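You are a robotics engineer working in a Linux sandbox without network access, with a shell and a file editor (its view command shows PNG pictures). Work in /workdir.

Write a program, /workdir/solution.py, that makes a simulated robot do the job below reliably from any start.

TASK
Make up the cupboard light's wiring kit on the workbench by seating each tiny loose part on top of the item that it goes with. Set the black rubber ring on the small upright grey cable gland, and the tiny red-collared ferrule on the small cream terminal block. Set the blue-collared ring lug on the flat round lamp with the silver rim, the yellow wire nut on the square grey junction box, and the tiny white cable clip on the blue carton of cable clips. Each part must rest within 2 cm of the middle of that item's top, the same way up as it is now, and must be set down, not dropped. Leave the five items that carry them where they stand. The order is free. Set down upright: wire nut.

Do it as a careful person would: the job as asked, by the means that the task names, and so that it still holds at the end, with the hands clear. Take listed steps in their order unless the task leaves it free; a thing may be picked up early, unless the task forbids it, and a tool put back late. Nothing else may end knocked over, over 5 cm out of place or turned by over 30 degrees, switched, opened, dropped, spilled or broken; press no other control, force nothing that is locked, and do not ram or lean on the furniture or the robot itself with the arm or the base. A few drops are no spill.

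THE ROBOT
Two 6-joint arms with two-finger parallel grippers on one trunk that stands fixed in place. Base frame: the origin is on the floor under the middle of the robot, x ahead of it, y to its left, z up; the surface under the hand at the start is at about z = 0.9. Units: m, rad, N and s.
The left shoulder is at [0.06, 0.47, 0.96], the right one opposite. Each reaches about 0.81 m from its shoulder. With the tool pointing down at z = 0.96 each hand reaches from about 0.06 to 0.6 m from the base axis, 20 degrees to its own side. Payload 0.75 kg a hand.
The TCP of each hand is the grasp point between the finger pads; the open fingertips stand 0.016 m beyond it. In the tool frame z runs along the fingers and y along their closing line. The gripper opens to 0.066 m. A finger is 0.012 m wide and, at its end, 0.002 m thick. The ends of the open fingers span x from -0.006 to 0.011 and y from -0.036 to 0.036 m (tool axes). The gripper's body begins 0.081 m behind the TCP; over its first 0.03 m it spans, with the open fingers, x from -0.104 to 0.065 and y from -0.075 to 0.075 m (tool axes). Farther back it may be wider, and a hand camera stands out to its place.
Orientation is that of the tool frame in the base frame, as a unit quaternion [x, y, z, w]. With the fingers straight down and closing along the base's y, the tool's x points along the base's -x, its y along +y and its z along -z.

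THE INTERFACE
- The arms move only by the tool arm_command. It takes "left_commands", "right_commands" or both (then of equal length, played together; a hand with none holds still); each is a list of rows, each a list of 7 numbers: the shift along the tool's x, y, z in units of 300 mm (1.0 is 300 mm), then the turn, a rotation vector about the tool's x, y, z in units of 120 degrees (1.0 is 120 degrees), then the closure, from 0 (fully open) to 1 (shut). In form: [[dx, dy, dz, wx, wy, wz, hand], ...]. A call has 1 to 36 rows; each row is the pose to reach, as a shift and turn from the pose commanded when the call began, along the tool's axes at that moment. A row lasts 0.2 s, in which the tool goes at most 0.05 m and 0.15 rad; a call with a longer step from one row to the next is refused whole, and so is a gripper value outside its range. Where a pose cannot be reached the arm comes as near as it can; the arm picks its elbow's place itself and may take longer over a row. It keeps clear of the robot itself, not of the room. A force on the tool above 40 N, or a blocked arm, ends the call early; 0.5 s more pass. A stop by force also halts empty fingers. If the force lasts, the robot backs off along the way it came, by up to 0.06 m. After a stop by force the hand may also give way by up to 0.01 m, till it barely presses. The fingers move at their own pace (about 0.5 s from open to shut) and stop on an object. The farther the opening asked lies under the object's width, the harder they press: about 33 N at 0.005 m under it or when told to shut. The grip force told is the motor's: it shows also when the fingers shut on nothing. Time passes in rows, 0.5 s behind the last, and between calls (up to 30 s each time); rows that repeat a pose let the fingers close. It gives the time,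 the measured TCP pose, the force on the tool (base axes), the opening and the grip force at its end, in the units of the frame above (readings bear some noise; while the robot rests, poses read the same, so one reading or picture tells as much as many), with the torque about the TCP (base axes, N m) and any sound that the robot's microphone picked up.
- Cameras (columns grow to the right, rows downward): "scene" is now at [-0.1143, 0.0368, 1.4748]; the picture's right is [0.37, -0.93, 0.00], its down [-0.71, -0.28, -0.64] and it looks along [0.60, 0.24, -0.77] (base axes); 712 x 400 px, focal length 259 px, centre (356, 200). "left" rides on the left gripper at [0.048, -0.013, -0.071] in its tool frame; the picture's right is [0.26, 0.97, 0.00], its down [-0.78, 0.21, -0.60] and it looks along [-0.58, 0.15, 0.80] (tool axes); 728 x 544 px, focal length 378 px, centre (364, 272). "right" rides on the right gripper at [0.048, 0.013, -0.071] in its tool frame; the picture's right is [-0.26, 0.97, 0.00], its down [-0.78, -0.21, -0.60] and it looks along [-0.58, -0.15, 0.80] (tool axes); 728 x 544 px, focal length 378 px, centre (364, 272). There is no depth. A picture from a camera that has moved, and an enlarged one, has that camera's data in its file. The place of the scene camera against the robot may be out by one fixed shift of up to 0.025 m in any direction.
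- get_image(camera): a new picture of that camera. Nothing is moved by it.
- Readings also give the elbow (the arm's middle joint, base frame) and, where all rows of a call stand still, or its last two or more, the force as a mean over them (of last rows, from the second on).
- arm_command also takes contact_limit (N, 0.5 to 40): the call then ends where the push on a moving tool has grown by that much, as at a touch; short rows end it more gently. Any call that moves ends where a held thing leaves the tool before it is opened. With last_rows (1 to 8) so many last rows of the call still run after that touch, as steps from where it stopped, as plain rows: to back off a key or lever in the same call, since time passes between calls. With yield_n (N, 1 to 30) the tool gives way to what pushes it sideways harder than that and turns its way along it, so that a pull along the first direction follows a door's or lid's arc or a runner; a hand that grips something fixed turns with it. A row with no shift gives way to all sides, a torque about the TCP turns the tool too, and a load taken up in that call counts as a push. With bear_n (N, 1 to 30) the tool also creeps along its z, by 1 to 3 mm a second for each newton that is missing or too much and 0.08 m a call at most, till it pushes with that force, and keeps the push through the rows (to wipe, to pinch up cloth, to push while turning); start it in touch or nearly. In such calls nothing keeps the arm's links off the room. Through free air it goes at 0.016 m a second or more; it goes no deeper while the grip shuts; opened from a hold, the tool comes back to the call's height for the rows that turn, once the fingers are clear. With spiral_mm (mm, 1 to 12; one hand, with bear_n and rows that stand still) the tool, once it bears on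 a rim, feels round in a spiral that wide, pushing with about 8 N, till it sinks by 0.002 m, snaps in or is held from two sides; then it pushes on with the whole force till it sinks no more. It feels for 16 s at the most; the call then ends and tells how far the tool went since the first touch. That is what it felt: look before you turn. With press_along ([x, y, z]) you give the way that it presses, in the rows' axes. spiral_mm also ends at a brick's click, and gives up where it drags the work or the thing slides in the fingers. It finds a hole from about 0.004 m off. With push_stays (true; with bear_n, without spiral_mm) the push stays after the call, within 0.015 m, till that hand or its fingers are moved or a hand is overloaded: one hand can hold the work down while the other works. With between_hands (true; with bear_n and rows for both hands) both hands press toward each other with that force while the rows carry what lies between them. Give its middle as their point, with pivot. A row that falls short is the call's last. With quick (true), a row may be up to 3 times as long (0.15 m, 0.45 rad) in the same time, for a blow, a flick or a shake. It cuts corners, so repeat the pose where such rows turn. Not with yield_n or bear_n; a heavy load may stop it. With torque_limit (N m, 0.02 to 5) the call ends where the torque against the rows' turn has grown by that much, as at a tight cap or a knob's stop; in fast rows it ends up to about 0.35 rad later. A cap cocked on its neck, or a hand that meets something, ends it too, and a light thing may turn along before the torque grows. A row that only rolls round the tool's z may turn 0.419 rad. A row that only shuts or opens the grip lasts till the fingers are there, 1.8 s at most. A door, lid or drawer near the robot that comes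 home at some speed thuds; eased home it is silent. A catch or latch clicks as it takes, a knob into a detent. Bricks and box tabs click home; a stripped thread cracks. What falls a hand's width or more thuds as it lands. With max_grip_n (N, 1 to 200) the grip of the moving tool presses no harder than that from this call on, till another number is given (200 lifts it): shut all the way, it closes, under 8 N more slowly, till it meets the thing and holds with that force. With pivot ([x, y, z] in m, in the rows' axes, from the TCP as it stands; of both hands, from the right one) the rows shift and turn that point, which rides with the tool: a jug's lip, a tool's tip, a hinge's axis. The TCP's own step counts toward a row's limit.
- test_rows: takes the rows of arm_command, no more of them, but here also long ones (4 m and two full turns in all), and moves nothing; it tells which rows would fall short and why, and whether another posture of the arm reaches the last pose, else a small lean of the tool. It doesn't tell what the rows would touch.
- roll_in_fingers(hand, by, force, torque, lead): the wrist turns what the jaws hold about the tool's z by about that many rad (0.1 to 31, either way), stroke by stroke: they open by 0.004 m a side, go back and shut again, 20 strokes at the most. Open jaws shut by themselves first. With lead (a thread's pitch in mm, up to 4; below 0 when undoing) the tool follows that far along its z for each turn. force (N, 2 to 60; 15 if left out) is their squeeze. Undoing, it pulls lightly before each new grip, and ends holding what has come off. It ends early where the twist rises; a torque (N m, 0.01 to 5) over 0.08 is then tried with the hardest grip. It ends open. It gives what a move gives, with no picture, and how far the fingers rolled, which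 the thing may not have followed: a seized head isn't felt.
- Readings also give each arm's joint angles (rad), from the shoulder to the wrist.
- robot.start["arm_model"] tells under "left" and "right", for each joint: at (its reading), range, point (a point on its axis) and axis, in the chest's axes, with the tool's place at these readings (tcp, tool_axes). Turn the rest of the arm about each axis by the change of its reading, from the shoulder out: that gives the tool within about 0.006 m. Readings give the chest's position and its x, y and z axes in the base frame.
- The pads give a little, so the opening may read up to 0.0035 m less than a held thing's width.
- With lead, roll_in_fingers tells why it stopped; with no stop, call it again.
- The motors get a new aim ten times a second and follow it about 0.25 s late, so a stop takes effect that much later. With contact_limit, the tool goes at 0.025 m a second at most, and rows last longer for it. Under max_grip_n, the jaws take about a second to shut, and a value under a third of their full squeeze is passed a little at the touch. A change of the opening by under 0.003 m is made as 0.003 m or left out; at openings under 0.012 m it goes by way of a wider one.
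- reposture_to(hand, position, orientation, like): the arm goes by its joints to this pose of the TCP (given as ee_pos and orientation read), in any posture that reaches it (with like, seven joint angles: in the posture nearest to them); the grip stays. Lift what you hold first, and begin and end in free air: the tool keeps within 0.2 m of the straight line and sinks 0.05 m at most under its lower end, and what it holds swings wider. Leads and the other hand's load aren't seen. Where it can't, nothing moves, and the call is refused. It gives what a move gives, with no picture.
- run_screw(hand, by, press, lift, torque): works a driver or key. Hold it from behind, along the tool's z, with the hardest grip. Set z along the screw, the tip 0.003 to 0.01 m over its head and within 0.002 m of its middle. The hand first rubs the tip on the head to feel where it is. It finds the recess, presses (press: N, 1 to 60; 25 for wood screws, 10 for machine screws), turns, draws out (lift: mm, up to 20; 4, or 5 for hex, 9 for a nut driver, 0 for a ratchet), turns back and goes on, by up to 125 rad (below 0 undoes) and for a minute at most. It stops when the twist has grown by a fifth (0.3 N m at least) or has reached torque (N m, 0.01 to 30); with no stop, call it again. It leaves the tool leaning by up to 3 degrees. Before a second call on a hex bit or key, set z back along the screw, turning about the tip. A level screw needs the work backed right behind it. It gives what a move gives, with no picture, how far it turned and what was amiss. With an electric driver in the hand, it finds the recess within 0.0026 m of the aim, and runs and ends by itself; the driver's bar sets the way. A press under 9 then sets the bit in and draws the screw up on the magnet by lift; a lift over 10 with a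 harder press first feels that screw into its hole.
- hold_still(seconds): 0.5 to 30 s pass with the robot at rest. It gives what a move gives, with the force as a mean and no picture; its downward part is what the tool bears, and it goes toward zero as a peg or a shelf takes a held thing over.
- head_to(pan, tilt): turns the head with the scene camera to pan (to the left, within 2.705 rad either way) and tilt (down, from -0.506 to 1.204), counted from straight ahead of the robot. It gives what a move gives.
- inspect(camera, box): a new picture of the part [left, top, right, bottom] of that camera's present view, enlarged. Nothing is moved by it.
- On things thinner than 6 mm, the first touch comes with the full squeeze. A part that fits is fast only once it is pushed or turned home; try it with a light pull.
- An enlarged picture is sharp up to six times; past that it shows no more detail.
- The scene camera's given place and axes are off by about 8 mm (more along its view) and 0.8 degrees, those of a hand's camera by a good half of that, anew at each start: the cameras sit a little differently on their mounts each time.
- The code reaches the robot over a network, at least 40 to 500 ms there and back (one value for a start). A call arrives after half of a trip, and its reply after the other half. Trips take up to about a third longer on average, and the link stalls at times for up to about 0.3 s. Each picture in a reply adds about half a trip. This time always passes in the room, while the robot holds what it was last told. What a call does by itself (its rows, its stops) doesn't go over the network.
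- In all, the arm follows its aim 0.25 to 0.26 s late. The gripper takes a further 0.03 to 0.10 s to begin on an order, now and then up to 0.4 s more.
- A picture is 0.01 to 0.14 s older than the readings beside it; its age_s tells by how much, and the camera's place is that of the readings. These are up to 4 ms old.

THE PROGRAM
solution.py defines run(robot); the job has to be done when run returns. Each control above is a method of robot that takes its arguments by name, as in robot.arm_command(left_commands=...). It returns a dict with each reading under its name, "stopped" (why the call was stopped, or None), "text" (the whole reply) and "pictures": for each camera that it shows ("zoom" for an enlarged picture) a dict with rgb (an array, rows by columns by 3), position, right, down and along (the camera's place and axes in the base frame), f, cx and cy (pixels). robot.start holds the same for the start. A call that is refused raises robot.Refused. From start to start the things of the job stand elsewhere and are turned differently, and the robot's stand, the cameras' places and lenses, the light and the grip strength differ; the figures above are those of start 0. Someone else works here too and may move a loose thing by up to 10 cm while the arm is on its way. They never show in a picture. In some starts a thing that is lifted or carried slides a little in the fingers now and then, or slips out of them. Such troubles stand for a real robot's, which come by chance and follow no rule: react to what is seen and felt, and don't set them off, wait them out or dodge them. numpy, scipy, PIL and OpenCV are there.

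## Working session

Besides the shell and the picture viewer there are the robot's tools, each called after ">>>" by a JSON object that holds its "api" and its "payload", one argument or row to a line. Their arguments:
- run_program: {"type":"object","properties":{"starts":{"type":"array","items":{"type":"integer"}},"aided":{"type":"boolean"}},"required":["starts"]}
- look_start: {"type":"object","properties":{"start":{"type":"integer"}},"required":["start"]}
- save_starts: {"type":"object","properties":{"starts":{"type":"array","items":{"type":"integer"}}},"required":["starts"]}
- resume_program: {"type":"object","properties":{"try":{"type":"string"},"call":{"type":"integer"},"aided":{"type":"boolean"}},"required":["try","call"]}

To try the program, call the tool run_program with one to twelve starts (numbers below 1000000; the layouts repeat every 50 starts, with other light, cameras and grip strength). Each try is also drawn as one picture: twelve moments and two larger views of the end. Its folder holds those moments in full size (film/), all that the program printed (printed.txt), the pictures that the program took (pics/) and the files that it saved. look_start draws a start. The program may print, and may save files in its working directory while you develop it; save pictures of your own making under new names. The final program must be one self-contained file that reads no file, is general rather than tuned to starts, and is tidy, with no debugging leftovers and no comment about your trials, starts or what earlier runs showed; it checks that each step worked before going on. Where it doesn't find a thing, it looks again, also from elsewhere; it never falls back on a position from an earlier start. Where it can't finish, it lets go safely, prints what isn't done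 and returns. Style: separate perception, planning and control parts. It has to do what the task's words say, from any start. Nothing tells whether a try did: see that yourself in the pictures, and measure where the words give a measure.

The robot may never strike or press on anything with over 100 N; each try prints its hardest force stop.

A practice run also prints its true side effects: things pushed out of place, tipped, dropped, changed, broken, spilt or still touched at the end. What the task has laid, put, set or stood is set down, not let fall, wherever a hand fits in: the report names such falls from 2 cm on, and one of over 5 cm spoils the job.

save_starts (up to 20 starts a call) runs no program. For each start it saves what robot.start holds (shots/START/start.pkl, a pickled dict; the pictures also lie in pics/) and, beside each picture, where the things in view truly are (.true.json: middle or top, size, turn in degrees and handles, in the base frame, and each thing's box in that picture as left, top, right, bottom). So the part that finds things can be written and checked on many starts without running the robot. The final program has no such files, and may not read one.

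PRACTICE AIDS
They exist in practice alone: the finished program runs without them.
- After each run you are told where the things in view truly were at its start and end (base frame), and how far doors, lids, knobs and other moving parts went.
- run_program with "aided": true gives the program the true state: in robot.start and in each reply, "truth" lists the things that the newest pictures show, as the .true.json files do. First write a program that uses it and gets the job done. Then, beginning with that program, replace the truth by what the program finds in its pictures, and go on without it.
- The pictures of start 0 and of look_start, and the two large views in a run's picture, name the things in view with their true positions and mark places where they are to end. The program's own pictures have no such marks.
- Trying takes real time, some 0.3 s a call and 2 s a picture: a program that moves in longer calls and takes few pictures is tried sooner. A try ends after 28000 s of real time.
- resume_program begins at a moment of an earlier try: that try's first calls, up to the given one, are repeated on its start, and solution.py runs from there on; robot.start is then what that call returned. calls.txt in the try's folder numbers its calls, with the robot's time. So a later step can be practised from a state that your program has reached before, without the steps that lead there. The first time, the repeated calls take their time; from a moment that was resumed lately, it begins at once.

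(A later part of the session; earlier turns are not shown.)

```bash
cd /workdir; sed -n 1,480p solution.py
```

```text
"""Seats five tiny wiring parts on the items that they go with.

Perception   fits simple shapes to pictures, and works out from all sightings and touches
             where the things, the fingertips and the cameras truly are.
Planning     chooses the arm, the grip and the ways through the air.
Control      moves the soft arms and feels for surfaces.
The job      picks, places, checks and mends.

Lengths are in metres and angles in radians, in the base frame, unless a name says otherwise.
"""
import copy
from dataclasses import dataclass, field
from itertools import product

import cv2
import numpy as np
from scipy.optimize import least_squares
from scipy.spatial.transform import Rotation

MM = 0.001
BENCH_Z = 0.9
X, Y, Z = np.eye(3)


class Trouble(Exception):
    """A step has not worked."""


class Lost(Trouble):
    """A thing is not where it should be."""

    def __init__(self, thing, how):
        super().__init__(f'the {thing.name} {how}')
        self.thing = thing


def turn(axis, angle=1.0):
    """The rotation matrix of the rotation vector axis * angle."""
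    return cv2.Rodrigues(np.asarray(axis, float) * angle)[0]


def turn_vector(matrix):
    return Rotation.from_matrix(matrix).as_rotvec()


def wrap(angle, period=2 * np.pi):
    return (angle + period / 2) % period - period / 2


def norm(vector):
    return np.linalg.norm(vector, axis=-1)


def ramp(value, zero, one):
    """From 0 at one value to 1 at another, and no farther."""
    return np.clip((value - zero) / (one - zero), 0, 1)


# ======================================================================================
# The things of the job
# ======================================================================================

@dataclass
class Patch:
    """A convex piece of a thing. Later patches hide earlier ones."""
    points: np.ndarray
    colour: str = None      # None: it may have any colour
    edged: bool = True      # whether its outline is sure to show


@dataclass(eq=False)
class Thing:
    """A thing's shape and colours, from the middle of its underside. Its face is what has its telling colour."""
    name: str
    patches: list
    height: float
    symmetry: float         # the turn after which it looks the same; 0 if it is round
    width: float = 0.0      # of a part, where the fingers take it

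    def __post_init__(self):
        self.colour = [p.colour for p in self.patches if p.colour not in (None, 'dark')][-1]
        self.face = np.concatenate([p.points for p in self.patches if p.colour == self.colour])
        self.face_z = self.face[:, 2].mean()
        self.vivid = self.width > 0 and self.colour != 'pale'
        self.points = np.vstack([p.points for p in self.patches])
        self.radius = norm(self.points[:, :2]).max()


def upright(radius, *levels, sides=16, at=(0, 0), phase=0.0):
    """Corners of a regular polygon at each level; all in millimetres."""
    angles = phase + np.arange(sides) * 2 * np.pi / sides
    return MM * np.array([[at[0] + radius * np.cos(a), at[1] + radius * np.sin(a), z]
                          for z in levels for a in angles])


def lying(radius, x0, x1, z):
    """Corners of a hexagonal rod along x that lies on a flat; all in millimetres."""
    angles = np.arange(6) * np.pi / 3
    return MM * np.array([[x, radius * np.cos(a), z + radius * np.sin(a)] for x in (x0, x1) for a in angles])


def slab(length, width, *levels, corner=0.0, at=(0, 0)):
    """Corners of a rounded rectangle at each level; all in millimetres."""
    return np.vstack([upright(corner, *levels, sides=12,
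                              at=(at[0] + i * (length / 2 - corner), at[1] + j * (width / 2 - corner)))
                      for i in (-1, 1) for j in (-1, 1)])


RING = Thing('rubber ring', [
    Patch(upright(10.8, 0, 7), 'black'),
    Patch(upright(6, 7), edged=False)], 7 * MM, 0, 21.5 * MM)
FERRULE = Thing('ferrule', [
    Patch(lying(1.8, 4, 19.4, 3), 'metal'),
    Patch(lying(3.4, -4, 4, 3), 'red')], 6 * MM, 2 * np.pi, 6.8 * MM)
LUG = Thing('ring lug', [
    Patch(upright(6, 0.6, at=(13, 0)), 'metal'),
    Patch(upright(2.85, 0.6, at=(13, 0))),
    Patch(lying(3.4, -6.6, 6.6, 3), 'blue')], 6 * MM, 2 * np.pi, 6.8 * MM)
NUT = Thing('wire nut', [
    Patch(np.vstack([upright(6.05, 0), upright(5.7, 6.4), upright(3.35, 22)]), 'yellow')], 22 * MM, 0, 12.5 * MM)
CLIP = Thing('cable clip', [
    Patch(slab(14, 8, 0, 6, corner=2), edged=False),
    Patch(slab(14, 8.1, 2.5, 7.2, corner=2.3), 'pale')], 8 * MM, np.pi, 8 * MM)
GLAND = Thing('cable gland', [
    Patch(upright(14.5, 0, 6), edged=False),
    Patch(upright(13.6, 6, 30, sides=6), edged=False),
    Patch(upright(13.6, 30, sides=6), 'pale'),
    Patch(upright(5.1, 30, sides=6), 'dark')], 30 * MM, np.pi / 3)
BLOCK = Thing('terminal block', [
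    Patch(slab(30, 18, 0, 13, corner=1.5), edged=False),
    Patch(slab(30, 17.8, 13.3, corner=1.5), 'pale'),
    *(Patch(upright(2.25, 14.2, sides=6, at=(x, y))) for x in (-10, 0, 10) for y in (-5, 5))], 14 * MM, np.pi)
LAMP = Thing('lamp', [
    Patch(upright(34, 0, 7), edged=False),
    Patch(np.vstack([upright(34, 7, sides=24), upright(30, 12, sides=24)])),
    Patch(upright(26.8, 13.6, sides=24), 'pale')], 12 * MM, 0)
BOX = Thing('junction box', [
    Patch(slab(92, 24, 6, 26), edged=False),
    Patch(slab(24, 92, 6, 26), edged=False),
    Patch(slab(80, 80, 0, 34, corner=5), edged=False),
    Patch(slab(78.2, 78.2, 31, 37.3, corner=6.3), 'pale')], 40 * MM, np.pi / 2)
CARTON = Thing('carton of clips', [
    Patch(slab(100, 65, 0, 55)),
    Patch(slab(100, 47.6, 55, at=(0, -8.7)), 'pale'),
    Patch(slab(100, 17.4, 55, at=(0, 23.8)), 'blue')], 55 * MM, 2 * np.pi)

CARRIER = {RING: GLAND, FERRULE: BLOCK, LUG: LAMP, NUT: BOX, CLIP: CARTON}
THINGS = [CARTON, BOX, LAMP, NUT, RING, LUG, FERRULE, GLAND, BLOCK, CLIP]


# ======================================================================================
# The robot's geometry
# ======================================================================================

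SIDES = ('left', 'right')
MAX_OPENING = 66 * MM
TIP = np.array([3.5, 0, 16]) * MM       # the middle between the fingertips, in the tool frame


def finger(opening, side, length):
    """Corners of the last stretch of one finger (side is 1 or -1), from the middle between the tips."""
    return np.array([[x, side * (opening / 2 + y), -back]
                     for back in (0, length)
                     for x in (-4.2 * MM - 0.347 * back, 5.8 * MM + 0.2 * back)
                     for y in (0.096 * back, 1.7 * MM + 0.444 * back)])


def lowest(tip, tool, opening):
    """The level of the lowest corner of the fingertips."""
    return tip[..., 2] - 5 * MM * abs(tool[..., 2, 0]) - (opening / 2 + MM) * abs(tool[..., 2, 1])


class Chain:
    """The six moving joints of an arm. Its poses are those of the point between the fingertips."""
    MOVING = [0, 1, 3, 4, 5, 6]

    def __init__(self, start, side):
        model, chest = start['arm_model'][side], np.round(start['chest position'], 3)
        self.zero, self.points, axes, self.range = (np.array(model[key], float)[self.MOVING]
                                                    for key in ('at', 'point', 'axis', 'range'))
        self.points += chest
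        self.axes = axes / norm(axes)[:, None]
        self.crosses = np.array([np.cross(np.eye(3), axis) for axis in self.axes])
        self.tool = Rotation.from_matrix(np.array(model['tool_axes']).T).as_matrix()
        self.tip = chest + model['tcp'] + self.tool @ TIP
        self.shoulder = self.points[0]

    def frames(self, q):
        """Tip, tool axes, joint axes and joint points, for one set of joint angles or for many."""
        angles = (q - self.zero)[..., None, None]
        turns = np.eye(3) + np.sin(angles) * self.crosses + (1 - np.cos(angles)) * (self.crosses @ self.crosses)
        rotation, shift = np.eye(3), np.zeros(3)
        axes, points = np.empty((2,) + q.shape + (3,))
        for j, (axis, point) in enumerate(zip(self.axes, self.points)):
            axes[..., j, :], points[..., j, :] = rotation @ axis, rotation @ point + shift
            rotation = rotation @ turns[..., j, :, :]
            shift = points[..., j, :] - rotation @ point
        return rotation @ self.tip + shift, rotation @ self.tool, axes, points

    def pose(self, q):
        return self.frames(q)[:2]

    def loads(self, q):
        """The lever of the hand's weight about each joint."""
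        tip, tool, axes, points = self.frames(q)
        return (np.cross((tip - 0.12 * tool[..., 2])[..., None, :] - points, -Z) * axes).sum(-1)

    def jacobian(self, q):
        tip, _, axes, points = self.frames(q)
        return np.vstack([np.cross(axes, tip - points).T, axes.T])

    def solve(self, tip, tool, q, pose=None):
        """Joint angles near q that give this pose (by the given pose function), or None."""
        for _ in range(25):
            at, axes = (pose or self.pose)(q)
            error = np.append(tip - at, cv2.Rodrigues(tool @ axes.T)[0])
            if abs(error).max() < 1e-5:
                return q
            slopes = self.jacobian(q)
            step = np.linalg.solve(slopes.T @ slopes + 1e-6 * np.eye(6), slopes.T @ error)
            q = q + step * min(1.0, 0.4 / abs(step).max())
        return None

    def read(self, reply, side):
        """The joint angles of a reply, refined by its finer reading of the tool's place."""
        q = np.array(reply[side + '_joint angles'])[self.MOVING]
        told = Rotation.from_quat(reply[side + '_orientation']).as_matrix()
        tool = Rotation.from_matrix([told, self.pose(q)[1]]).mean().as_matrix()
        refined = self.solve(reply[side + '_ee_pos'] + tool @ TIP, tool, q)
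        return q if refined is None else refined


# ======================================================================================
# Perception: shapes in a picture
# ======================================================================================

@dataclass
class Camera:
    """A pinhole camera."""
    position: np.ndarray
    axes: np.ndarray        # columns: the picture's right, its down, the line of sight
    f: float
    centre: np.ndarray

    @classmethod
    def of(cls, picture):
        axes = np.array([picture[key] for key in ('right', 'down', 'along')]).T
        return cls(np.array(picture['position'], float), Rotation.from_matrix(axes).as_matrix(),
                   picture['f'], np.array([picture['cx'], picture['cy']]) - 0.5)

    def at(self, position, axes):
        return Camera(position, axes, self.f, self.centre)

    def depth(self, points):
        return (points - self.position) @ self.axes[:, 2]

    def project(self, points):
        local = (points - self.position) @ self.axes
        return self.centre + self.f * local[..., :2] / np.maximum(local[..., 2:], 5 * MM)

    def lift(self, pixels, z):
        """Where the rays through these pixels meet the level z."""
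        flat = (pixels - self.centre) / self.f
        rays = flat @ self.axes[:, :2].T + self.axes[:, 2]
        return self.position + rays * ((z - self.position[2]) / rays[..., 2])[..., None]


@dataclass
class Pose:
    """Where a thing stands: the middle of its underside, and its turn about the vertical."""
    foot: np.ndarray
    yaw: float = 0.0

    def place(self, points):
        return self.foot + points @ turn(Z, self.yaw).T


def sample(image, pixels):
    """Bilinear values of an image at an array of pixels."""
    flat = pixels.reshape(1, -1, 2).astype(np.float32)
    values = cv2.remap(image, flat, None, cv2.INTER_LINEAR, borderMode=cv2.BORDER_REPLICATE)
    return values.reshape(pixels.shape[:-1] + image.shape[2:])


def hull(pixels):
    return cv2.convexHull(pixels.astype(np.float32))[:, 0].astype(float)


def paint(canvas, pixels, value):
    """Fills the convex hull of some pixels."""
    corners = np.round(np.clip(hull(pixels), -1e4, 1e4) * 16).astype(np.int32)
    cv2.fillConvexPoly(canvas, corners, value, shift=4)


def outline(corners, count):
    """Evenly spread points on a convex polygon, and its outward normals there."""
    sides = np.roll(corners, -1, 0) - corners
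    ends = np.cumsum(norm(sides))
    along = (np.arange(count) + 0.5) * ends[-1] / count
    index = np.searchsorted(ends, along)
    way = sides[index] / norm(sides[index])[:, None]
    return corners[index] + sides[index] - way * (ends[index] - along)[:, None], way[:, ::-1] * [1, -1]


def outside(corners, points):
    """How far the points lie outside a convex polygon; below zero if they lie in it."""
    normals = (np.roll(corners, -1, 0) - corners)[:, ::-1] * [1, -1]
    normals /= norm(normals)[:, None]
    return ((points[:, None] - corners) * normals).sum(-1).max(1)


class View:
    """A picture, with its colours told against the bench's wood, which takes out light and colour cast."""

    def __init__(self, rgb, camera, hidden=()):
        self.rgb, self.camera = rgb, camera
        self.visible = np.ones(rgb.shape[:2], np.float32)
        self.visible[[0, 1, -2, -1]] = self.visible[:, [0, 1, -2, -1]] = 0
        self.visible = self.without(hidden).visible
        log = np.log(cv2.GaussianBlur(rgb.astype(np.float32), (0, 0), 0.8) + 8)
        red, yellow, light = log[..., 0] - log[..., 1], log[..., 1] - log[..., 2], log.mean(2)
        wood = (red > 0.08) & (yellow > 0.2) & (light > 4) & (self.visible > 0)
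        wood = wood if wood.mean() > 0.01 else light > 0
        red, yellow, light = (channel - np.median(channel[wood]) for channel in (red, yellow, light))
        self.tones = np.dstack([red, yellow, 0.5 * light])
        grey = -(red + yellow)
        self.colours = {
            'pale': ramp(grey, 0.14, 0.3) * ramp(grey, 0.85, 0.65) * ramp(light, -0.9, -0.6),
            'wood': ramp(abs(grey), 0.25, 0.15) * ramp(light, -1.2, -0.8),
            'blue': ramp(grey, 0.55, 0.8),
            'red': ramp(red - yellow, 0.17, 0.33) * ramp(red, -0.12, 0),
            'yellow': ramp(yellow - red, 0.15, 0.35),
            'dark': ramp(light, -0.3, -0.6),
            'black': ramp(light, -0.4, -0.65) * ramp(grey - 0.3 * light, 0.35, 0.55) * ramp(grey, 0.8, 0.65)}
        self.colours['metal'] = np.maximum(self.colours['pale'], ramp(light, -0.45, -0.8))

    def without(self, bodies):
        """The same view with these convex bodies (arrays of corners) left out."""
        view = copy.copy(self)
        view.visible = self.visible.copy()
        for points in bodies:
            if self.camera.depth(points).max() > 10 * MM:
                paint(view.visible, self.camera.project(points), 0)
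        return view

    def band(self, image, points, inner, outer):
        """An image's visible values between two scaled outlines of a convex body; zero if hardly any is visible."""
        rim = outline(hull(self.camera.project(points)), 60)[0]
        pixels = rim.mean(0) + np.linspace(inner, outer, 8)[:, None, None] * (rim - rim.mean(0))
        visible = sample(self.visible, pixels) > 0.5
        return sample(image, pixels)[visible] if visible.mean() > 0.1 else np.zeros(1)

    def steps(self, image, pixels, normals, offsets):
        """How an image changes inwards across each pixel, at each offset along its normal."""
        line = pixels[:, None] + normals[:, None] * offsets[:, None]
        return sample(image, line - 1.2 * normals[:, None]) - sample(image, line + 1.2 * normals[:, None])


@dataclass
class Find:
    """A thing's pose as one picture tells it, and how well the thing fits there."""
    pose: Pose
    quality: float          # from 0 to 1, of what is in view
    shown: float = 1.0      # the share that is in view

    @property
    def likelihood(self):
        """For telling whether a thing is still there: half of it is enough."""
        return self.quality * ramp(self.shown, 0, 0.5)

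    @property
    def certainty(self):
        """For telling where a thing is: most of it has to show."""
        return self.quality * ramp(self.shown, 0, 0.8) ** 2


def match_colours(view, thing, middle, reach, count):
    """The poses within reach of a point at which the thing's colours fit best, with their fit."""
    eye, level = view.camera.position, middle[2] + thing.face_z
    cell = min(thing.radius / 12, 0.6 * MM + thing.radius / 25)
    if min(eye[2] - middle[2] - thing.height, view.camera.depth(middle)) < 20 * MM:
        return []

    def flatten(points):
        return (eye + (points - eye) * ((level - eye[2]) / (points[:, 2] - eye[2]))[:, None] - middle)[:, :2] / cell

    turns = int(round(thing.symmetry / np.radians(12)))
    yaws = np.arange(turns) * thing.symmetry / turns if turns else [0.0]
    drawn = [[flatten(Pose(middle, yaw).place(p.points)) for p in thing.patches] for yaw in yaws]
    half = int(max(abs(points).max() for patches in drawn for points in patches)) + 6
    span = np.ceil(np.broadcast_to(reach, 2) / cell).astype(int)
    xs, ys = (np.arange(-n - half, n + half + 1) * cell for n in span)
    grid = np.stack(np.meshgrid(xs, ys, [thing.face_z]), -1)[:, :, 0]
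    pixels = view.camera.project(middle + grid).astype(np.float32)
    seen = cv2.remap(view.visible, pixels, None, cv2.INTER_LINEAR)
    colours = sorted({p.colour for p in thing.patches if p.colour})
    maps = {c: (cv2.remap(view.colours[c], pixels, None, cv2.INTER_LINEAR) - 0.4) * seen for c in colours}
    weights = {c: 2 if c == thing.colour else 0.6 if c == 'metal' else 1 for c in colours}

    fits = []
    for patches in drawn:
        labels = np.zeros((2 * half + 1,) * 2, np.uint8)
        for patch, points in zip(thing.patches, patches):
            paint(labels, points + half, 2 + colours.index(patch.colour) if patch.colour else 1)
        gap = cv2.distanceTransform((labels == 0).astype(np.uint8), cv2.DIST_L2, 3)
        around = (gap > 0.5) & (gap < 4)
        fit = 0
        for label, colour in enumerate(colours, 2):
            template = (labels == label) / max(1, (labels == label).sum()) - around / around.sum()
            fit = fit + weights[colour] * cv2.matchTemplate(maps[colour], template.astype(np.float32), cv2.TM_CCORR)
        fits.append(fit / sum(weights.values()))
    best, which = np.max(fits, 0), np.argmax(fits, 0)

    found = []
    for _ in range(count):
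        _, fit, _, (i, j) = cv2.minMaxLoc(best)
        if fit < 0.15:
            break
        found.append(Find(Pose(middle + np.append(([i, j] - span) * cell, 0), yaws[which[j, i]]), fit))
        cv2.circle(best, (i, j), int(thing.radius / cell), 0, -1)
    return found


def edge_points(view, thing, pose):
    """Points on the thing's visible outlines: pixels, normals, levels, patches, and the share that is in view."""
    patches = thing.patches
    if thing.width:
        patches = sorted(patches, key=lambda p: -round(norm(pose.place(p.points).mean(0) - view.camera.position), 4))
    hulls = [hull(view.camera.project(pose.place(p.points))) for p in patches]
    lengths = [cv2.arcLength(corners.astype(np.float32), True) * p.edged for corners, p in zip(hulls, patches)]
    rows = []
    for index, (patch, corners) in enumerate(zip(patches, hulls)):
        if patch.edged:
            pixels, normals = outline(corners, int(120 * lengths[index] / sum(lengths)) + 1)
            free = np.ones(len(pixels), bool)
            for later in hulls[index + 1:]:
                free &= outside(later, pixels) > 1.0
            marks = [pose.foot[2] + patch.points[:, 2].mean(), patch.colour == thing.colour]
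            rows.append(np.column_stack([pixels, normals, np.tile(marks, (len(pixels), 1))])[free])
    rows = np.vstack(rows)
    shown = sample(view.visible, rows[:, :2]) > 0.99
    return rows[shown, :2], rows[shown, 2:4], rows[shown, 4], rows[shown, 5], shown.mean()


def fit_edges(view, thing, pose):
    """Moves the pose till the thing's outlines lie on the picture's edges, and tells how well they then do."""
    camera, level = view.camera, pose.foot[2]
    depth = camera.depth(pose.foot)
    size = camera.f * thing.radius / depth
    stay = np.array([0.01, 0.01, 0.05 / depth ** 2, 0.01])
    for share in (0.2, 0.15, 0.1, 0.06, 0.04, 0.03):
        pixels, normals, levels, coloured, shown = edge_points(view, thing, pose)
        if shown < 0.3:
            return Find(pose, 0.0, shown)
        reach = 1.2 + share * min(size, 80)
        offsets = np.linspace(-reach, reach, 25)
        steps = norm(view.steps(view.tones, pixels, normals, offsets))
        pulls = np.minimum(steps, 0.3 + 0.2 * steps)
        if thing.vivid:
            gains = view.steps(view.colours[thing.colour], pixels, normals, offsets)
            pulls += 0.5 * coloured[:, None] * np.maximum(gains, 0)
        weights = (pulls * np.exp(-(offsets / reach) ** 2)) ** 6 + 1e-30
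        shifts = weights @ offsets / weights.sum(1)
        strength = ramp(steps[:, abs(offsets) <= reach / 2 + 1e-9].max(1), 0.04, 0.12)
        worth = np.where(coloured, 1.0, 0.3 if thing.vivid else 1.0)

        points = camera.lift(pixels, levels)
        ways = [X * MM, Y * MM, Z * MM, np.cross(Z, points - pose.foot) * MM / thing.radius * (thing.symmetry > 0)]
        slopes = np.column_stack([((camera.project(points + way) - pixels) * normals).sum(1) for way in ways])
        back = np.array([0, 0, (level - pose.foot[2]) / MM, 0])
        move = np.zeros(4)
        for _ in range(4):
            trust = worth * (strength + 0.02) / (1 + ((shifts - slopes @ move) / (reach / 3)) ** 2)
            move = np.linalg.solve(slopes.T * trust @ slopes + np.diag(stay), slopes.T * trust @ shifts + stay * back)
        pose = Pose(pose.foot + move[:3] * MM, pose.yaw + move[3] * MM / thing.radius)

    filled = view.band(view.colours[thing.colour], pose.place(thing.face), 0.6, 0.85).mean()
    misfit = abs(pose.foot[2] - level) / (camera.position[2] - level)
    return Find(pose, np.average(strength, weights=worth) * ramp(filled, 0.15, 0.65) * ramp(misfit, 0.2, 0.06), shown)
```

```bash
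cd /workdir; sed -n 480,960p solution.py
```

```text
def search(view, thing, middle, reach):
    """The likely places of a thing that stands on the level of a point and within reach of it.

    On the bench it must have wood round it, and a part must not be the end of something larger of its colour.
    """
    finds = []
    for rough in match_colours(view, thing, middle, reach, 4):
        for close in match_colours(view, thing, rough.pose.foot, 0.6 * thing.radius, 1):
            found = fit_edges(view, thing, close.pose)
            found.quality *= ramp(close.quality, 0, 0.5 if thing.vivid else 0.65)
            if middle[2] == BENCH_Z:
                body = found.pose.place(thing.points)
                found.quality *= ramp(view.band(view.colours['wood'], body, 1.1, 1.5).mean(), 0.1, 0.6)
                if thing.width:
                    found.quality *= ramp(view.band(view.colours[thing.colour], body, 1.2, 1.6).mean(), 0.2, 0.08)
            finds.append(found)
    return finds


def recognise(view, thing, pose, reach):
    """The best fit of a thing at about the pose that it is known to have."""
    starts = [match.pose for match in match_colours(view, thing, pose.foot, reach, 1)]
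    if thing.symmetry:
        starts += [Pose(start.foot, pose.yaw) for start in starts
                   if abs(wrap(start.yaw - pose.yaw, thing.symmetry)) > 0.15]
    finds = [fit_edges(view, thing, start) for start in (*starts, pose)]
    return max(finds, key=lambda found: found.likelihood - 0.03 * (found is finds[-1]))


def blots_out_print(view, thing, pose):
    """Whether a white thing stands on a white, printed face: ink runs up to its outline, but none shows inside it."""
    body = pose.place(thing.points)
    inside, around = view.band(view.tones[..., 2], body, 0.2, 0.7), view.band(view.tones[..., 2], body, 1.2, 2)
    ink = np.percentile(around, [1, 70]) @ [0.7, 0.3]
    return (inside < ink).mean() < 0.5 * (around < ink).mean()


def fit_mount(mount, shots):
    """A hand camera's true place against the fingertips, from the fingers' outlines in (picture, opening) shots."""
    images = [cv2.GaussianBlur(rgb[..., 0].astype(np.float32), (0, 0), 0.7) for rgb, _ in shots]
    wedges = [(image, finger(opening, side, 40 * MM)) for image, (_, opening) in zip(images, shots) for side in (1, -1)]
    spread = np.repeat([5 * MM, 0.006], 3)

    def camera(change):
        return mount.at(mount.position + change[:3], turn(change[3:]) @ mount.axes)

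    def edges(image, corners, reach):
        pixels, normals = outline(hull(corners), 150)
        near = norm(pixels - corners[:4].mean(0)) < 110
        pixels, normals, offsets = pixels[near], normals[near, None], np.linspace(-reach, reach, 61)
        line = pixels[:, None] + normals * offsets[:, None]
        steps = sample(image, line + normals) - sample(image, line - normals)
        weights = (np.maximum(steps, 0) ** 4 + 1e-9) * (abs(offsets - offsets[steps.argmax(1), None]) < 2)
        return (pixels + normals[:, 0] * (weights @ offsets / weights.sum(1))[:, None])[steps.max(1) > 12]

    def misses(change):
        return np.concatenate([outside(hull(camera(change).project(points)), pixels)
                               for (_, points), pixels in zip(wedges, measured)])

    change = np.zeros(6)
    for reach in (45, 30, 15, 8, 4, 2):
        measured = [edges(image, camera(change).project(points), reach) for image, points in wedges]
        change = least_squares(lambda c: np.append(0.3 * misses(c), 0.5 * c / spread), change,
                               loss='soft_l1', f_scale=0.1 * reach, x_scale=spread).x
    return camera(change), (abs(misses(change)) < 0.7).sum() / len(wedges)


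# ======================================================================================
# Perception: where things and hands truly are
# ======================================================================================

SEATED = 12 * MM            # from the middle of a carrier's top
SMALL_TOP = 17 * MM         # all of a top with this radius is near enough to its middle


@dataclass
class Spot:
    """A place where a thing has stood for some time."""
    pose: Pose
    sightings: list = field(default_factory=list)


@dataclass
class Sighting:
    """Where one camera has seen a thing."""
    source: str
    q: np.ndarray           # the arm's joint angles; None for the scene camera
    point: np.ndarray       # the middle of the thing's face, in the frame that the camera rides on
    height: float           # of that face over the thing's foot
    weights: np.ndarray     # turns a miss into standard deviations: across the line of sight, and along it


class World:
    """Where the things and the hands truly are: the best fit to all sightings and touches so far.

    An arm errs by an offset at each joint, by sag under its weight and by a small shift and turn of
    its hand; the scene camera by a shift and a turn.
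    """
    ARM_SPREAD = np.array([0.02, 0.02, 0.02, 0.03, 0.03, 0.04] + [0.02] * 4 + [1.5 * MM] * 3 + [0.004] * 3)
    SCENE_SPREAD = np.array([20 * MM] * 3 + [0.015] * 3)

    def __init__(self, chains):
        self.chains = chains
        self.spreads = {'left': self.ARM_SPREAD, 'right': self.ARM_SPREAD, 'scene': self.SCENE_SPREAD}
        self.errors = {source: np.zeros_like(spread) for source, spread in self.spreads.items()}
        self.mounts = {}
        self.spots, self.now = [], {}
        self.touches = {side: [] for side in SIDES}

    def frame(self, source, q, errors=None):
        """The true place and axes of a hand at these joint angles, or of the scene camera."""
        errors = self.errors[source] if errors is None else errors
        if source == 'scene':
            return self.mounts['head'].position + errors[:3], turn(errors[3:]) @ self.mounts['head'].axes
        chain = self.chains[source]
        tip, tool = chain.pose(q + errors[:6] + chain.loads(q) * np.r_[0, errors[6:10], 0])
        return tip + tool @ errors[10:13], tool @ turn(errors[13:])

    def camera(self, source, q, lens):
        position, axes = self.frame(source, q)
        mount = self.mounts[source]
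        return lens.at(position + axes @ mount.position, axes @ mount.axes)

    def pose(self, thing):
        return self.now[thing].pose if thing in self.now else None

    def top(self, thing):
        return self.pose(thing).foot + thing.height * Z

    def support(self, point):
        """The carrier on whose top a point lies, if any."""
        for carrier in CARRIER.values():
            if carrier in self.now:
                offset = point - self.top(carrier)
                if abs(offset[2]) < MM and norm(offset) < carrier.radius:
                    return carrier
        return None

    def seated(self, part):
        """Whether a part is known to rest near the middle of its carrier's top."""
        pose, carrier = self.pose(part), CARRIER[part]
        if pose is None or self.support(pose.foot) is not carrier:
            return False
        return carrier.radius < SMALL_TOP or norm(pose.foot - self.top(carrier)) < SEATED

    def sighting(self, source, q, thing, pose):
        position, axes = self.frame(source, q)
        point = (pose.foot + thing.face_z * Z - position) @ axes
        ray = point - self.mounts[source].position
        across = 0.2 * MM + 0.002 * norm(ray) + 0.015 * thing.radius
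        along = norm(ray) * (0.01 + 0.1 * norm(ray) + 0.3 * MM / thing.radius)
        lengthwise = np.outer(ray, ray) / (ray @ ray)
        return Sighting(source, q, point, thing.face_z, (np.eye(3) - lengthwise) / across + lengthwise / along)

    def set(self, thing, pose):
        self.now[thing] = Spot(pose)
        self.spots.append(self.now[thing])

    def forget(self, thing):
        self.now.pop(thing, None)

    def refit(self):
        """Fits the errors of the arms and the scene camera, and the places of the things, all at once."""
        spots = [spot for spot in self.spots if spot.sightings]
        levels = np.array([spot.pose.foot[2] for spot in spots])
        sources = list(self.errors)
        cuts = np.cumsum([len(self.errors[source]) for source in sources])
        spread = np.concatenate([self.spreads[source] for source in sources])
        tables = {}
        for source in sources:
            rows = [(i, s.q, s.point, s.height, s.weights)
                    for i, spot in enumerate(spots) for s in spot.sightings if s.source == source]
            if rows:
                tables[source] = [np.array(column) for column in zip(*rows)]

        def misses(values):
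            *errors, places = np.split(values, cuts)
            feet = np.column_stack([places.reshape(-1, 2), levels])
            result = [np.empty(0)]
            for source, error in zip(sources, errors):
                if source in tables:
                    index, q, point, height, weights = tables[source]
                    position, axes = self.frame(source, q, error)
                    miss = ((feet[index] + height[:, None] * Z - position)[:, None] @ axes)[:, 0] - point
                    result.append((weights @ miss[..., None]).ravel())
                if self.touches.get(source):
                    q, opening, level = (np.array(column) for column in zip(*self.touches[source]))
                    result.append((lowest(*self.frame(source, q, error), opening) - level) / (0.4 * MM))
            result = np.concatenate(result)
            return np.append(result / (1 + (result / 2) ** 2) ** 0.3, values[:len(spread)] / spread)

        start = np.concatenate([self.errors[source] for source in sources] + [spot.pose.foot[:2] for spot in spots])
        scale = np.append(spread, np.full(2 * len(spots), 10 * MM))
        *errors, places = np.split(least_squares(misses, start, x_scale=scale, ftol=1e-4, max_nfev=30).x, cuts)
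        self.errors = dict(zip(sources, errors))
        for spot, place, level in zip(spots, places.reshape(-1, 2), levels):
            spot.pose = Pose(np.append(place, level), spot.pose.yaw)


# ======================================================================================
# Perception: looking
# ======================================================================================

@dataclass
class Shot:
    """A picture, and how the robot stood when it was taken."""
    source: str
    picture: dict
    q: np.ndarray = None
    hidden: tuple = ()      # the fingers and what they hold, from the middle between the fingertips


class Lookout:
    """Takes pictures and keeps the world up to date with what they show."""
    EXPECTED, UNEXPECTED = 0.5, 0.65        # how good a find must be where a thing is known to be, and elsewhere

    def __init__(self, robot, world):
        self.robot, self.world = robot, world

    def scene_shots(self):
        """Three enlarged pictures that cover the work area, each with the middle of its part of the bench."""
        if 'head' not in self.world.mounts:
            self.robot.head_to(pan=0.0, tilt=0.8)
        whole = Camera.of(self.robot.get_image(camera='scene')['pictures']['scene'])
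        self.world.mounts.setdefault('head', whole)
        self.world.mounts.setdefault('scene', whole.at(np.zeros(3), np.eye(3)))
        shots = []
        for y in (0.3, 0.0, -0.3):
            middle = np.array([0.41, y, BENCH_Z])
            pixels = whole.project(middle + slab(400, 400, 0, 60))
            box = np.r_[np.maximum(pixels.min(0), 0), np.minimum(pixels.max(0), 2 * whole.centre)].astype(int)
            reply = self.robot.inspect(camera='scene', box=box.tolist())
            shots.append((Shot('scene', reply['pictures']['zoom']), middle))
        return shots

    def hand_shot(self, arm):
        picture = self.robot.get_image(camera=arm.side)['pictures'][arm.side]
        hidden = [finger(arm.opening - MM, side, 75 * MM) * [1.15, 1.03, 1] + MM * Z for side in (1, -1)]
        return Shot(arm.side, picture, arm.q, hidden + ([arm.load] if arm.held else []))

    def find_mount(self, shots, openings):
        """Enters a hand camera's place against the fingertips into the world, if these pictures tell it."""
        side, camera = shots[0].source, Camera.of(shots[0].picture)
        tip, tool = self.world.chains[side].pose(shots[0].q)
        told = camera.at((camera.position - tip) @ tool, tool.T @ camera.axes)
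        mount, support = fit_mount(told, [(shot.picture['rgb'], opening) for shot, opening in zip(shots, openings)])
        if support > 28:
            self.world.mounts[side] = mount
        return side in self.world.mounts

    def view(self, shot):
        origin, axes = self.world.frame(shot.source, shot.q)
        camera = self.world.camera(shot.source, shot.q, Camera.of(shot.picture))
        return View(shot.picture['rgb'], camera, [origin + points @ axes.T for points in shot.hidden])

    def uncovered(self, view, thing, foot):
        """The view without the other things, but for the one that a thing at this point would stand on."""
        others = [other for other in self.world.now if other not in (thing, self.world.support(foot))]
        return view.without([self.world.pose(other).place(other.points + MM * np.sign(other.points))
                             for other in others])

    def note(self, shot, camera, thing, pose, level, calibrated=True):
        """Enters a find into the world; a thing that is far from its known place has been moved."""
        face = camera.lift(camera.project(pose.foot + thing.face_z * Z), level + thing.face_z)
        standing, known = Pose(face - thing.face_z * Z, pose.yaw), self.world.pose(thing)
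        slack = 3 * MM + 0.025 * camera.depth(face) if calibrated else np.inf
        if known is None or norm(known.foot - standing.foot) > slack:
            self.world.set(thing, standing)
        self.world.now[thing].sightings.append(self.world.sighting(shot.source, shot.q, thing, pose))
        if camera.depth(face) < 0.2:
            self.world.pose(thing).yaw = pose.yaw

    def confirm(self, shot, reach=12 * MM, calibrated=True):
        """The known things that a picture shows near their places."""
        view, seen = self.view(shot), set()
        covered = [CARRIER[part] for part in (RING, FERRULE) if self.world.seated(part)]
        for thing, spot in list(self.world.now.items()):
            pose, distance = spot.pose, norm(spot.pose.foot - view.camera.position)
            if thing is CLIP and pose.foot[2] > BENCH_Z:
                if distance < 0.16 and blots_out_print(view, thing, pose):
                    seen.add(thing)
            elif thing not in covered and (shot.source == 'scene' or distance < 0.4):
                found = recognise(self.uncovered(view, thing, pose.foot), thing, pose, reach)
                if found.likelihood > self.EXPECTED and norm((found.pose.foot - pose.foot)[:2]) < 2 * reach:
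                    seen.add(thing)
                    if found.certainty > self.UNEXPECTED:
                        self.note(shot, view.camera, thing, found.pose, pose.foot[2], calibrated)
        self.world.refit()
        return seen

    def discover(self, things, areas, reach):
        """Looks for things all over (shot, middle) areas of the bench, and for parts on the carriers too."""
        views = [(shot, self.view(shot), middle) for shot, middle in areas]
        for thing in things:
            bearers = {CARRIER[thing], LAMP, BOX, CARTON} & set(self.world.now) if thing.vivid else []
            tops = [(self.world.top(carrier), carrier.radius) for carrier in bearers]
            finds = [(found.certainty, shot, view.camera, found.pose, place[2])
                     for shot, view, middle in views
                     for place, span in [(middle, reach), *tops]
                     for found in search(self.uncovered(view, thing, place), thing, place, span)
                     if place is middle or norm(found.pose.foot - place) < span]
            certainty, shot, camera, pose, level = max(finds, key=lambda row: row[0], default=[0] * 5)
            if certainty > self.UNEXPECTED:
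                self.note(shot, camera, thing, pose, level)
        self.world.refit()

    def expect(self, arm, thing, where, reach=12 * MM):
        """Takes a picture with a hand's camera, which has to show the thing near its known place."""
        if thing not in self.confirm(self.hand_shot(arm), reach):
            raise Lost(thing, f'is not {where}')

    def is_bare(self, arm, point):
        """Whether a hand's camera shows nothing but wood round a point."""
        view = self.view(self.hand_shot(arm))
        return view.band(view.colours['wood'], point + upright(25, 0), 0, 1).mean() > 0.85


# ======================================================================================
# Planning
# ======================================================================================

DOWN = np.diag([-1.0, 1.0, -1.0])
LEANS = np.radians([0, 10, -10, 18, -18, 25, -25, 32, -32, 39, -39])
ANY_YAW = np.radians(np.arange(0, 360, 15))
RELAY_COST = 1.5            # a transfer that costs more is better made in two
HOVER = 22 * MM             # of the fingertips over a part or a carrier, for the last look
GAPES = (9 * MM, 4.5 * MM)  # between each open finger and the part: as a rule, and in a tight place

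# For the left arm; they are mirrored for the right. A calibration pose is x, y, z, yaw and the opening.
CALIBRATION_POSES = (
    (0.36, 0.25, 1.08, 0.0, 66 * MM), (0.36, 0.15, 1.08, -1.2, 20 * MM), (0.42, 0.2, 1.06, 2.0, 45 * MM),
    (0.44, 0.35, 1.04, 0.6, 66 * MM), (0.44, 0.25, 1.04, -0.6, 20 * MM), (0.38, 0.1, 1.04, 0.6, 45 * MM))
SWEEP_PLACES = ((0.3, 0.35), (0.44, 0.35), (0.44, 0.2), (0.3, 0.2), (0.27, 0.06), (0.37, 0.11))


def tool_axes(yaw, lean=0.0):
    """Fingers that point down and lean about their level closing line, away from the camera's side."""
    return turn(Z, yaw) @ turn(Y, -lean) @ DOWN


def across(part, yaw):
    """The hand's turns at which its fingers close across a part that lies at this turn."""
    return [yaw, yaw + np.pi] if part.symmetry else ANY_YAW


def hand_points(opening):
    """Points on the hand and on the camera's line of sight, from the middle between the fingertips."""
    fingers = [finger(opening, side, length * MM)[4:] for side in (1, -1) for length in range(0, 80, 8)]
    body = [[x, y, -0.097] for x in np.linspace(-0.108, 0.062, 9) for y in np.linspace(-0.075, 0.075, 8)]
    camera = [[x, y, -0.08] for x in (0.03, 0.065) for y in (-0.03, 0, 0.03)]
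    sight = np.linspace(0.2, 1, 5)[:, None] * [0.045, 0, -0.087]
    return np.vstack([*fingers, body, camera, sight])


@dataclass
class Stance:
    """How a hand stands at a part or over a carrier."""
    side: str
    yaw: float
    lean: float
    opening: float
    q: np.ndarray = None
    cost: float = 0.0

    @property
    def tool(self):
        return tool_axes(self.yaw, self.lean)

    def tip(self, foot, gap=0.0):
        """Where the fingertips' middle is when their lowest stretch is beside a foot point, or this far over it."""
        slant = np.sin(self.lean)
        return foot + turn(Z, self.yaw) @ [7 * MM * slant, 0, 5 * MM * abs(slant) + gap]

    def viewpoint(self, point, distance):
        """Where the fingertips' middle is when the camera sees a point clear of the fingers."""
        return point - self.tool @ [18 * MM, 0, distance]


@dataclass
class Transfer:
    """One pick and one placing."""
    take: Stance
    put: Stance
    goal: np.ndarray
    cost: float


class Planner:
    """Chooses stances and ways by reach, by the room round the things and by what has been tried."""

    def __init__(self, world):
        self.world = world
        self.tried = []     # where parts lay and how the hand stood at each pick so far

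    def joints(self, side, tip, tool, near=None):
        """Joint angles that truly give this pose, or None if it is out of easy reach."""
        chain = self.world.chains[side]
        if near is None:
            near = np.array([0, 0.3, 1.2, 0, 1.5, 0])
            now, wanted = chain.pose(near)[0] - chain.shoulder, tip - 0.2 * tool[:, 2] - chain.shoulder
            if norm(wanted) > 0.62:
                return None
            near[0] = wrap(np.arctan2(wanted[1], wanted[0]) - np.arctan2(now[1], now[0])) * chain.axes[0, 2]
            _, axes, joint_axes, _ = chain.frames(near)
            near[5] = turn_vector(tool @ axes.T) @ joint_axes[5]
        q = chain.solve(tip, tool, near, lambda q: self.world.frame(side, q))
        if q is None or q[2] < 0.4 or (q < chain.range[:, 0] + 0.04).any() or (q > chain.range[:, 1] - 0.04).any():
            return None
        return q

    def posture(self, side, x, y, z, yaw=0.0):
        """Joint angles for a pose given for the left arm, mirrored for the right; yaw counts from the arm's heading."""
        mirror = 1 if side == 'left' else -1
        tip = np.array([x, mirror * y, z])
        heading = tip - self.world.chains[side].shoulder
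        q = self.joints(side, tip, tool_axes(np.arctan2(heading[1], heading[0]) + mirror * yaw))
        if q is None:
            raise Trouble('the pose is out of reach')
        return q

    def raised(self, side, tip, tool, near):
        """Joint angles for a pose in the air, which is drawn towards the shoulder as far as need be."""
        inwards = (self.world.chains[side].shoulder - tip) * [1, 1, 0]
        for share in np.arange(0, 0.3, 0.015):
            q = self.joints(side, tip + share * inwards, tool, near)
            if q is not None and q[2] > min(near[2], 1.0) - 0.15:
                return q
        return near

    def obstacles(self, but=()):
        """The outline and the top of each known thing."""
        return [(hull(spot.pose.place(thing.points)[:, :2]), spot.pose.foot[2] + thing.height)
                for thing, spot in self.world.now.items() if thing not in but]

    def clearance(self, points, obstacles):
        """How near these points come to an obstacle, from its side or from above."""
        return min([np.maximum(outside(shape, points[:, :2]), points[:, 2] - top).min() for shape, top in obstacles],
                   default=1.0)

    def stances(self, side, lean, part, foot, yaws):
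        """The stances for a part at a foot point that are within reach and clear of the other things."""
        obstacles, stances = self.obstacles([part, self.world.support(foot)]), []
        hands = [(part.width + 2 * gape, hand_points(part.width + 2 * gape)) for gape in GAPES]
        for yaw in yaws:
            for tight, (opening, hand) in enumerate(hands):
                stance = Stance(side, yaw, lean, opening)
                points = stance.tip(foot) + hand @ stance.tool.T
                room = min(self.clearance(points, obstacles), points[hand[:, 2] < -0.075, 2].min() - BENCH_Z - 12 * MM)
                if room > 4 * MM:
                    break
            stance.q = self.joints(side, stance.tip(foot), stance.tool) if room > MM else None
            if stance.q is not None and self.joints(side, stance.tip(foot, HOVER), stance.tool, stance.q) is not None:
                elbow, roll = stance.q[[2, 5]]
                repeats = sum(norm(foot - place) < 10 * MM and norm(turn_vector(stance.tool @ tool.T)) < 0.35
                              for place, tool in self.tried)
                stance.cost = (4 * max(0, 1.1 - elbow) ** 2 + 0.02 * roll ** 2 + 2 * max(0, abs(roll) - 2.6) + lean ** 2
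                               + 2 * max(0, 1 - room / (18 * MM)) ** 2 + 0.7 * tight + 0.6 * repeats)
                stances.append(stance)
        return stances

    def transfer(self, part, foot, take_yaws, goal, put_yaws):
        """The best way to take a part at a foot point and to set it down at a goal with the same hand and lean."""
        best, on_block = Transfer(None, None, goal, np.inf), self.world.support(goal) is BLOCK
        for lean, side in product(LEANS, SIDES):
            takes = self.stances(side, lean, part, foot, take_yaws) if 2 * lean ** 2 < best.cost else []
            puts = self.stances(side, lean, part, goal, put_yaws) if takes else []
            for take, put in product(takes, puts):
                cost = take.cost + put.cost + 0.03 * abs(take.q[5] - put.q[5])
                if on_block:
                    cost += 0.3 * np.sin(put.yaw - self.world.pose(BLOCK).yaw) ** 2
                if cost < best.cost:
                    best = Transfer(take, put, goal, cost)
        return best

    def free_spots(self, near, part):
        """Points of the bench amid the known things that keep well clear of them, the nearest to a point first."""
        feet = np.array([spot.pose.foot for spot in self.world.spots])
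        xs, ys = (np.arange(feet[:, i].min() + 10 * MM, feet[:, i].max(), 25 * MM) for i in (0, 1))
        spots = np.array(list(product(xs, ys, [BENCH_Z])))
```

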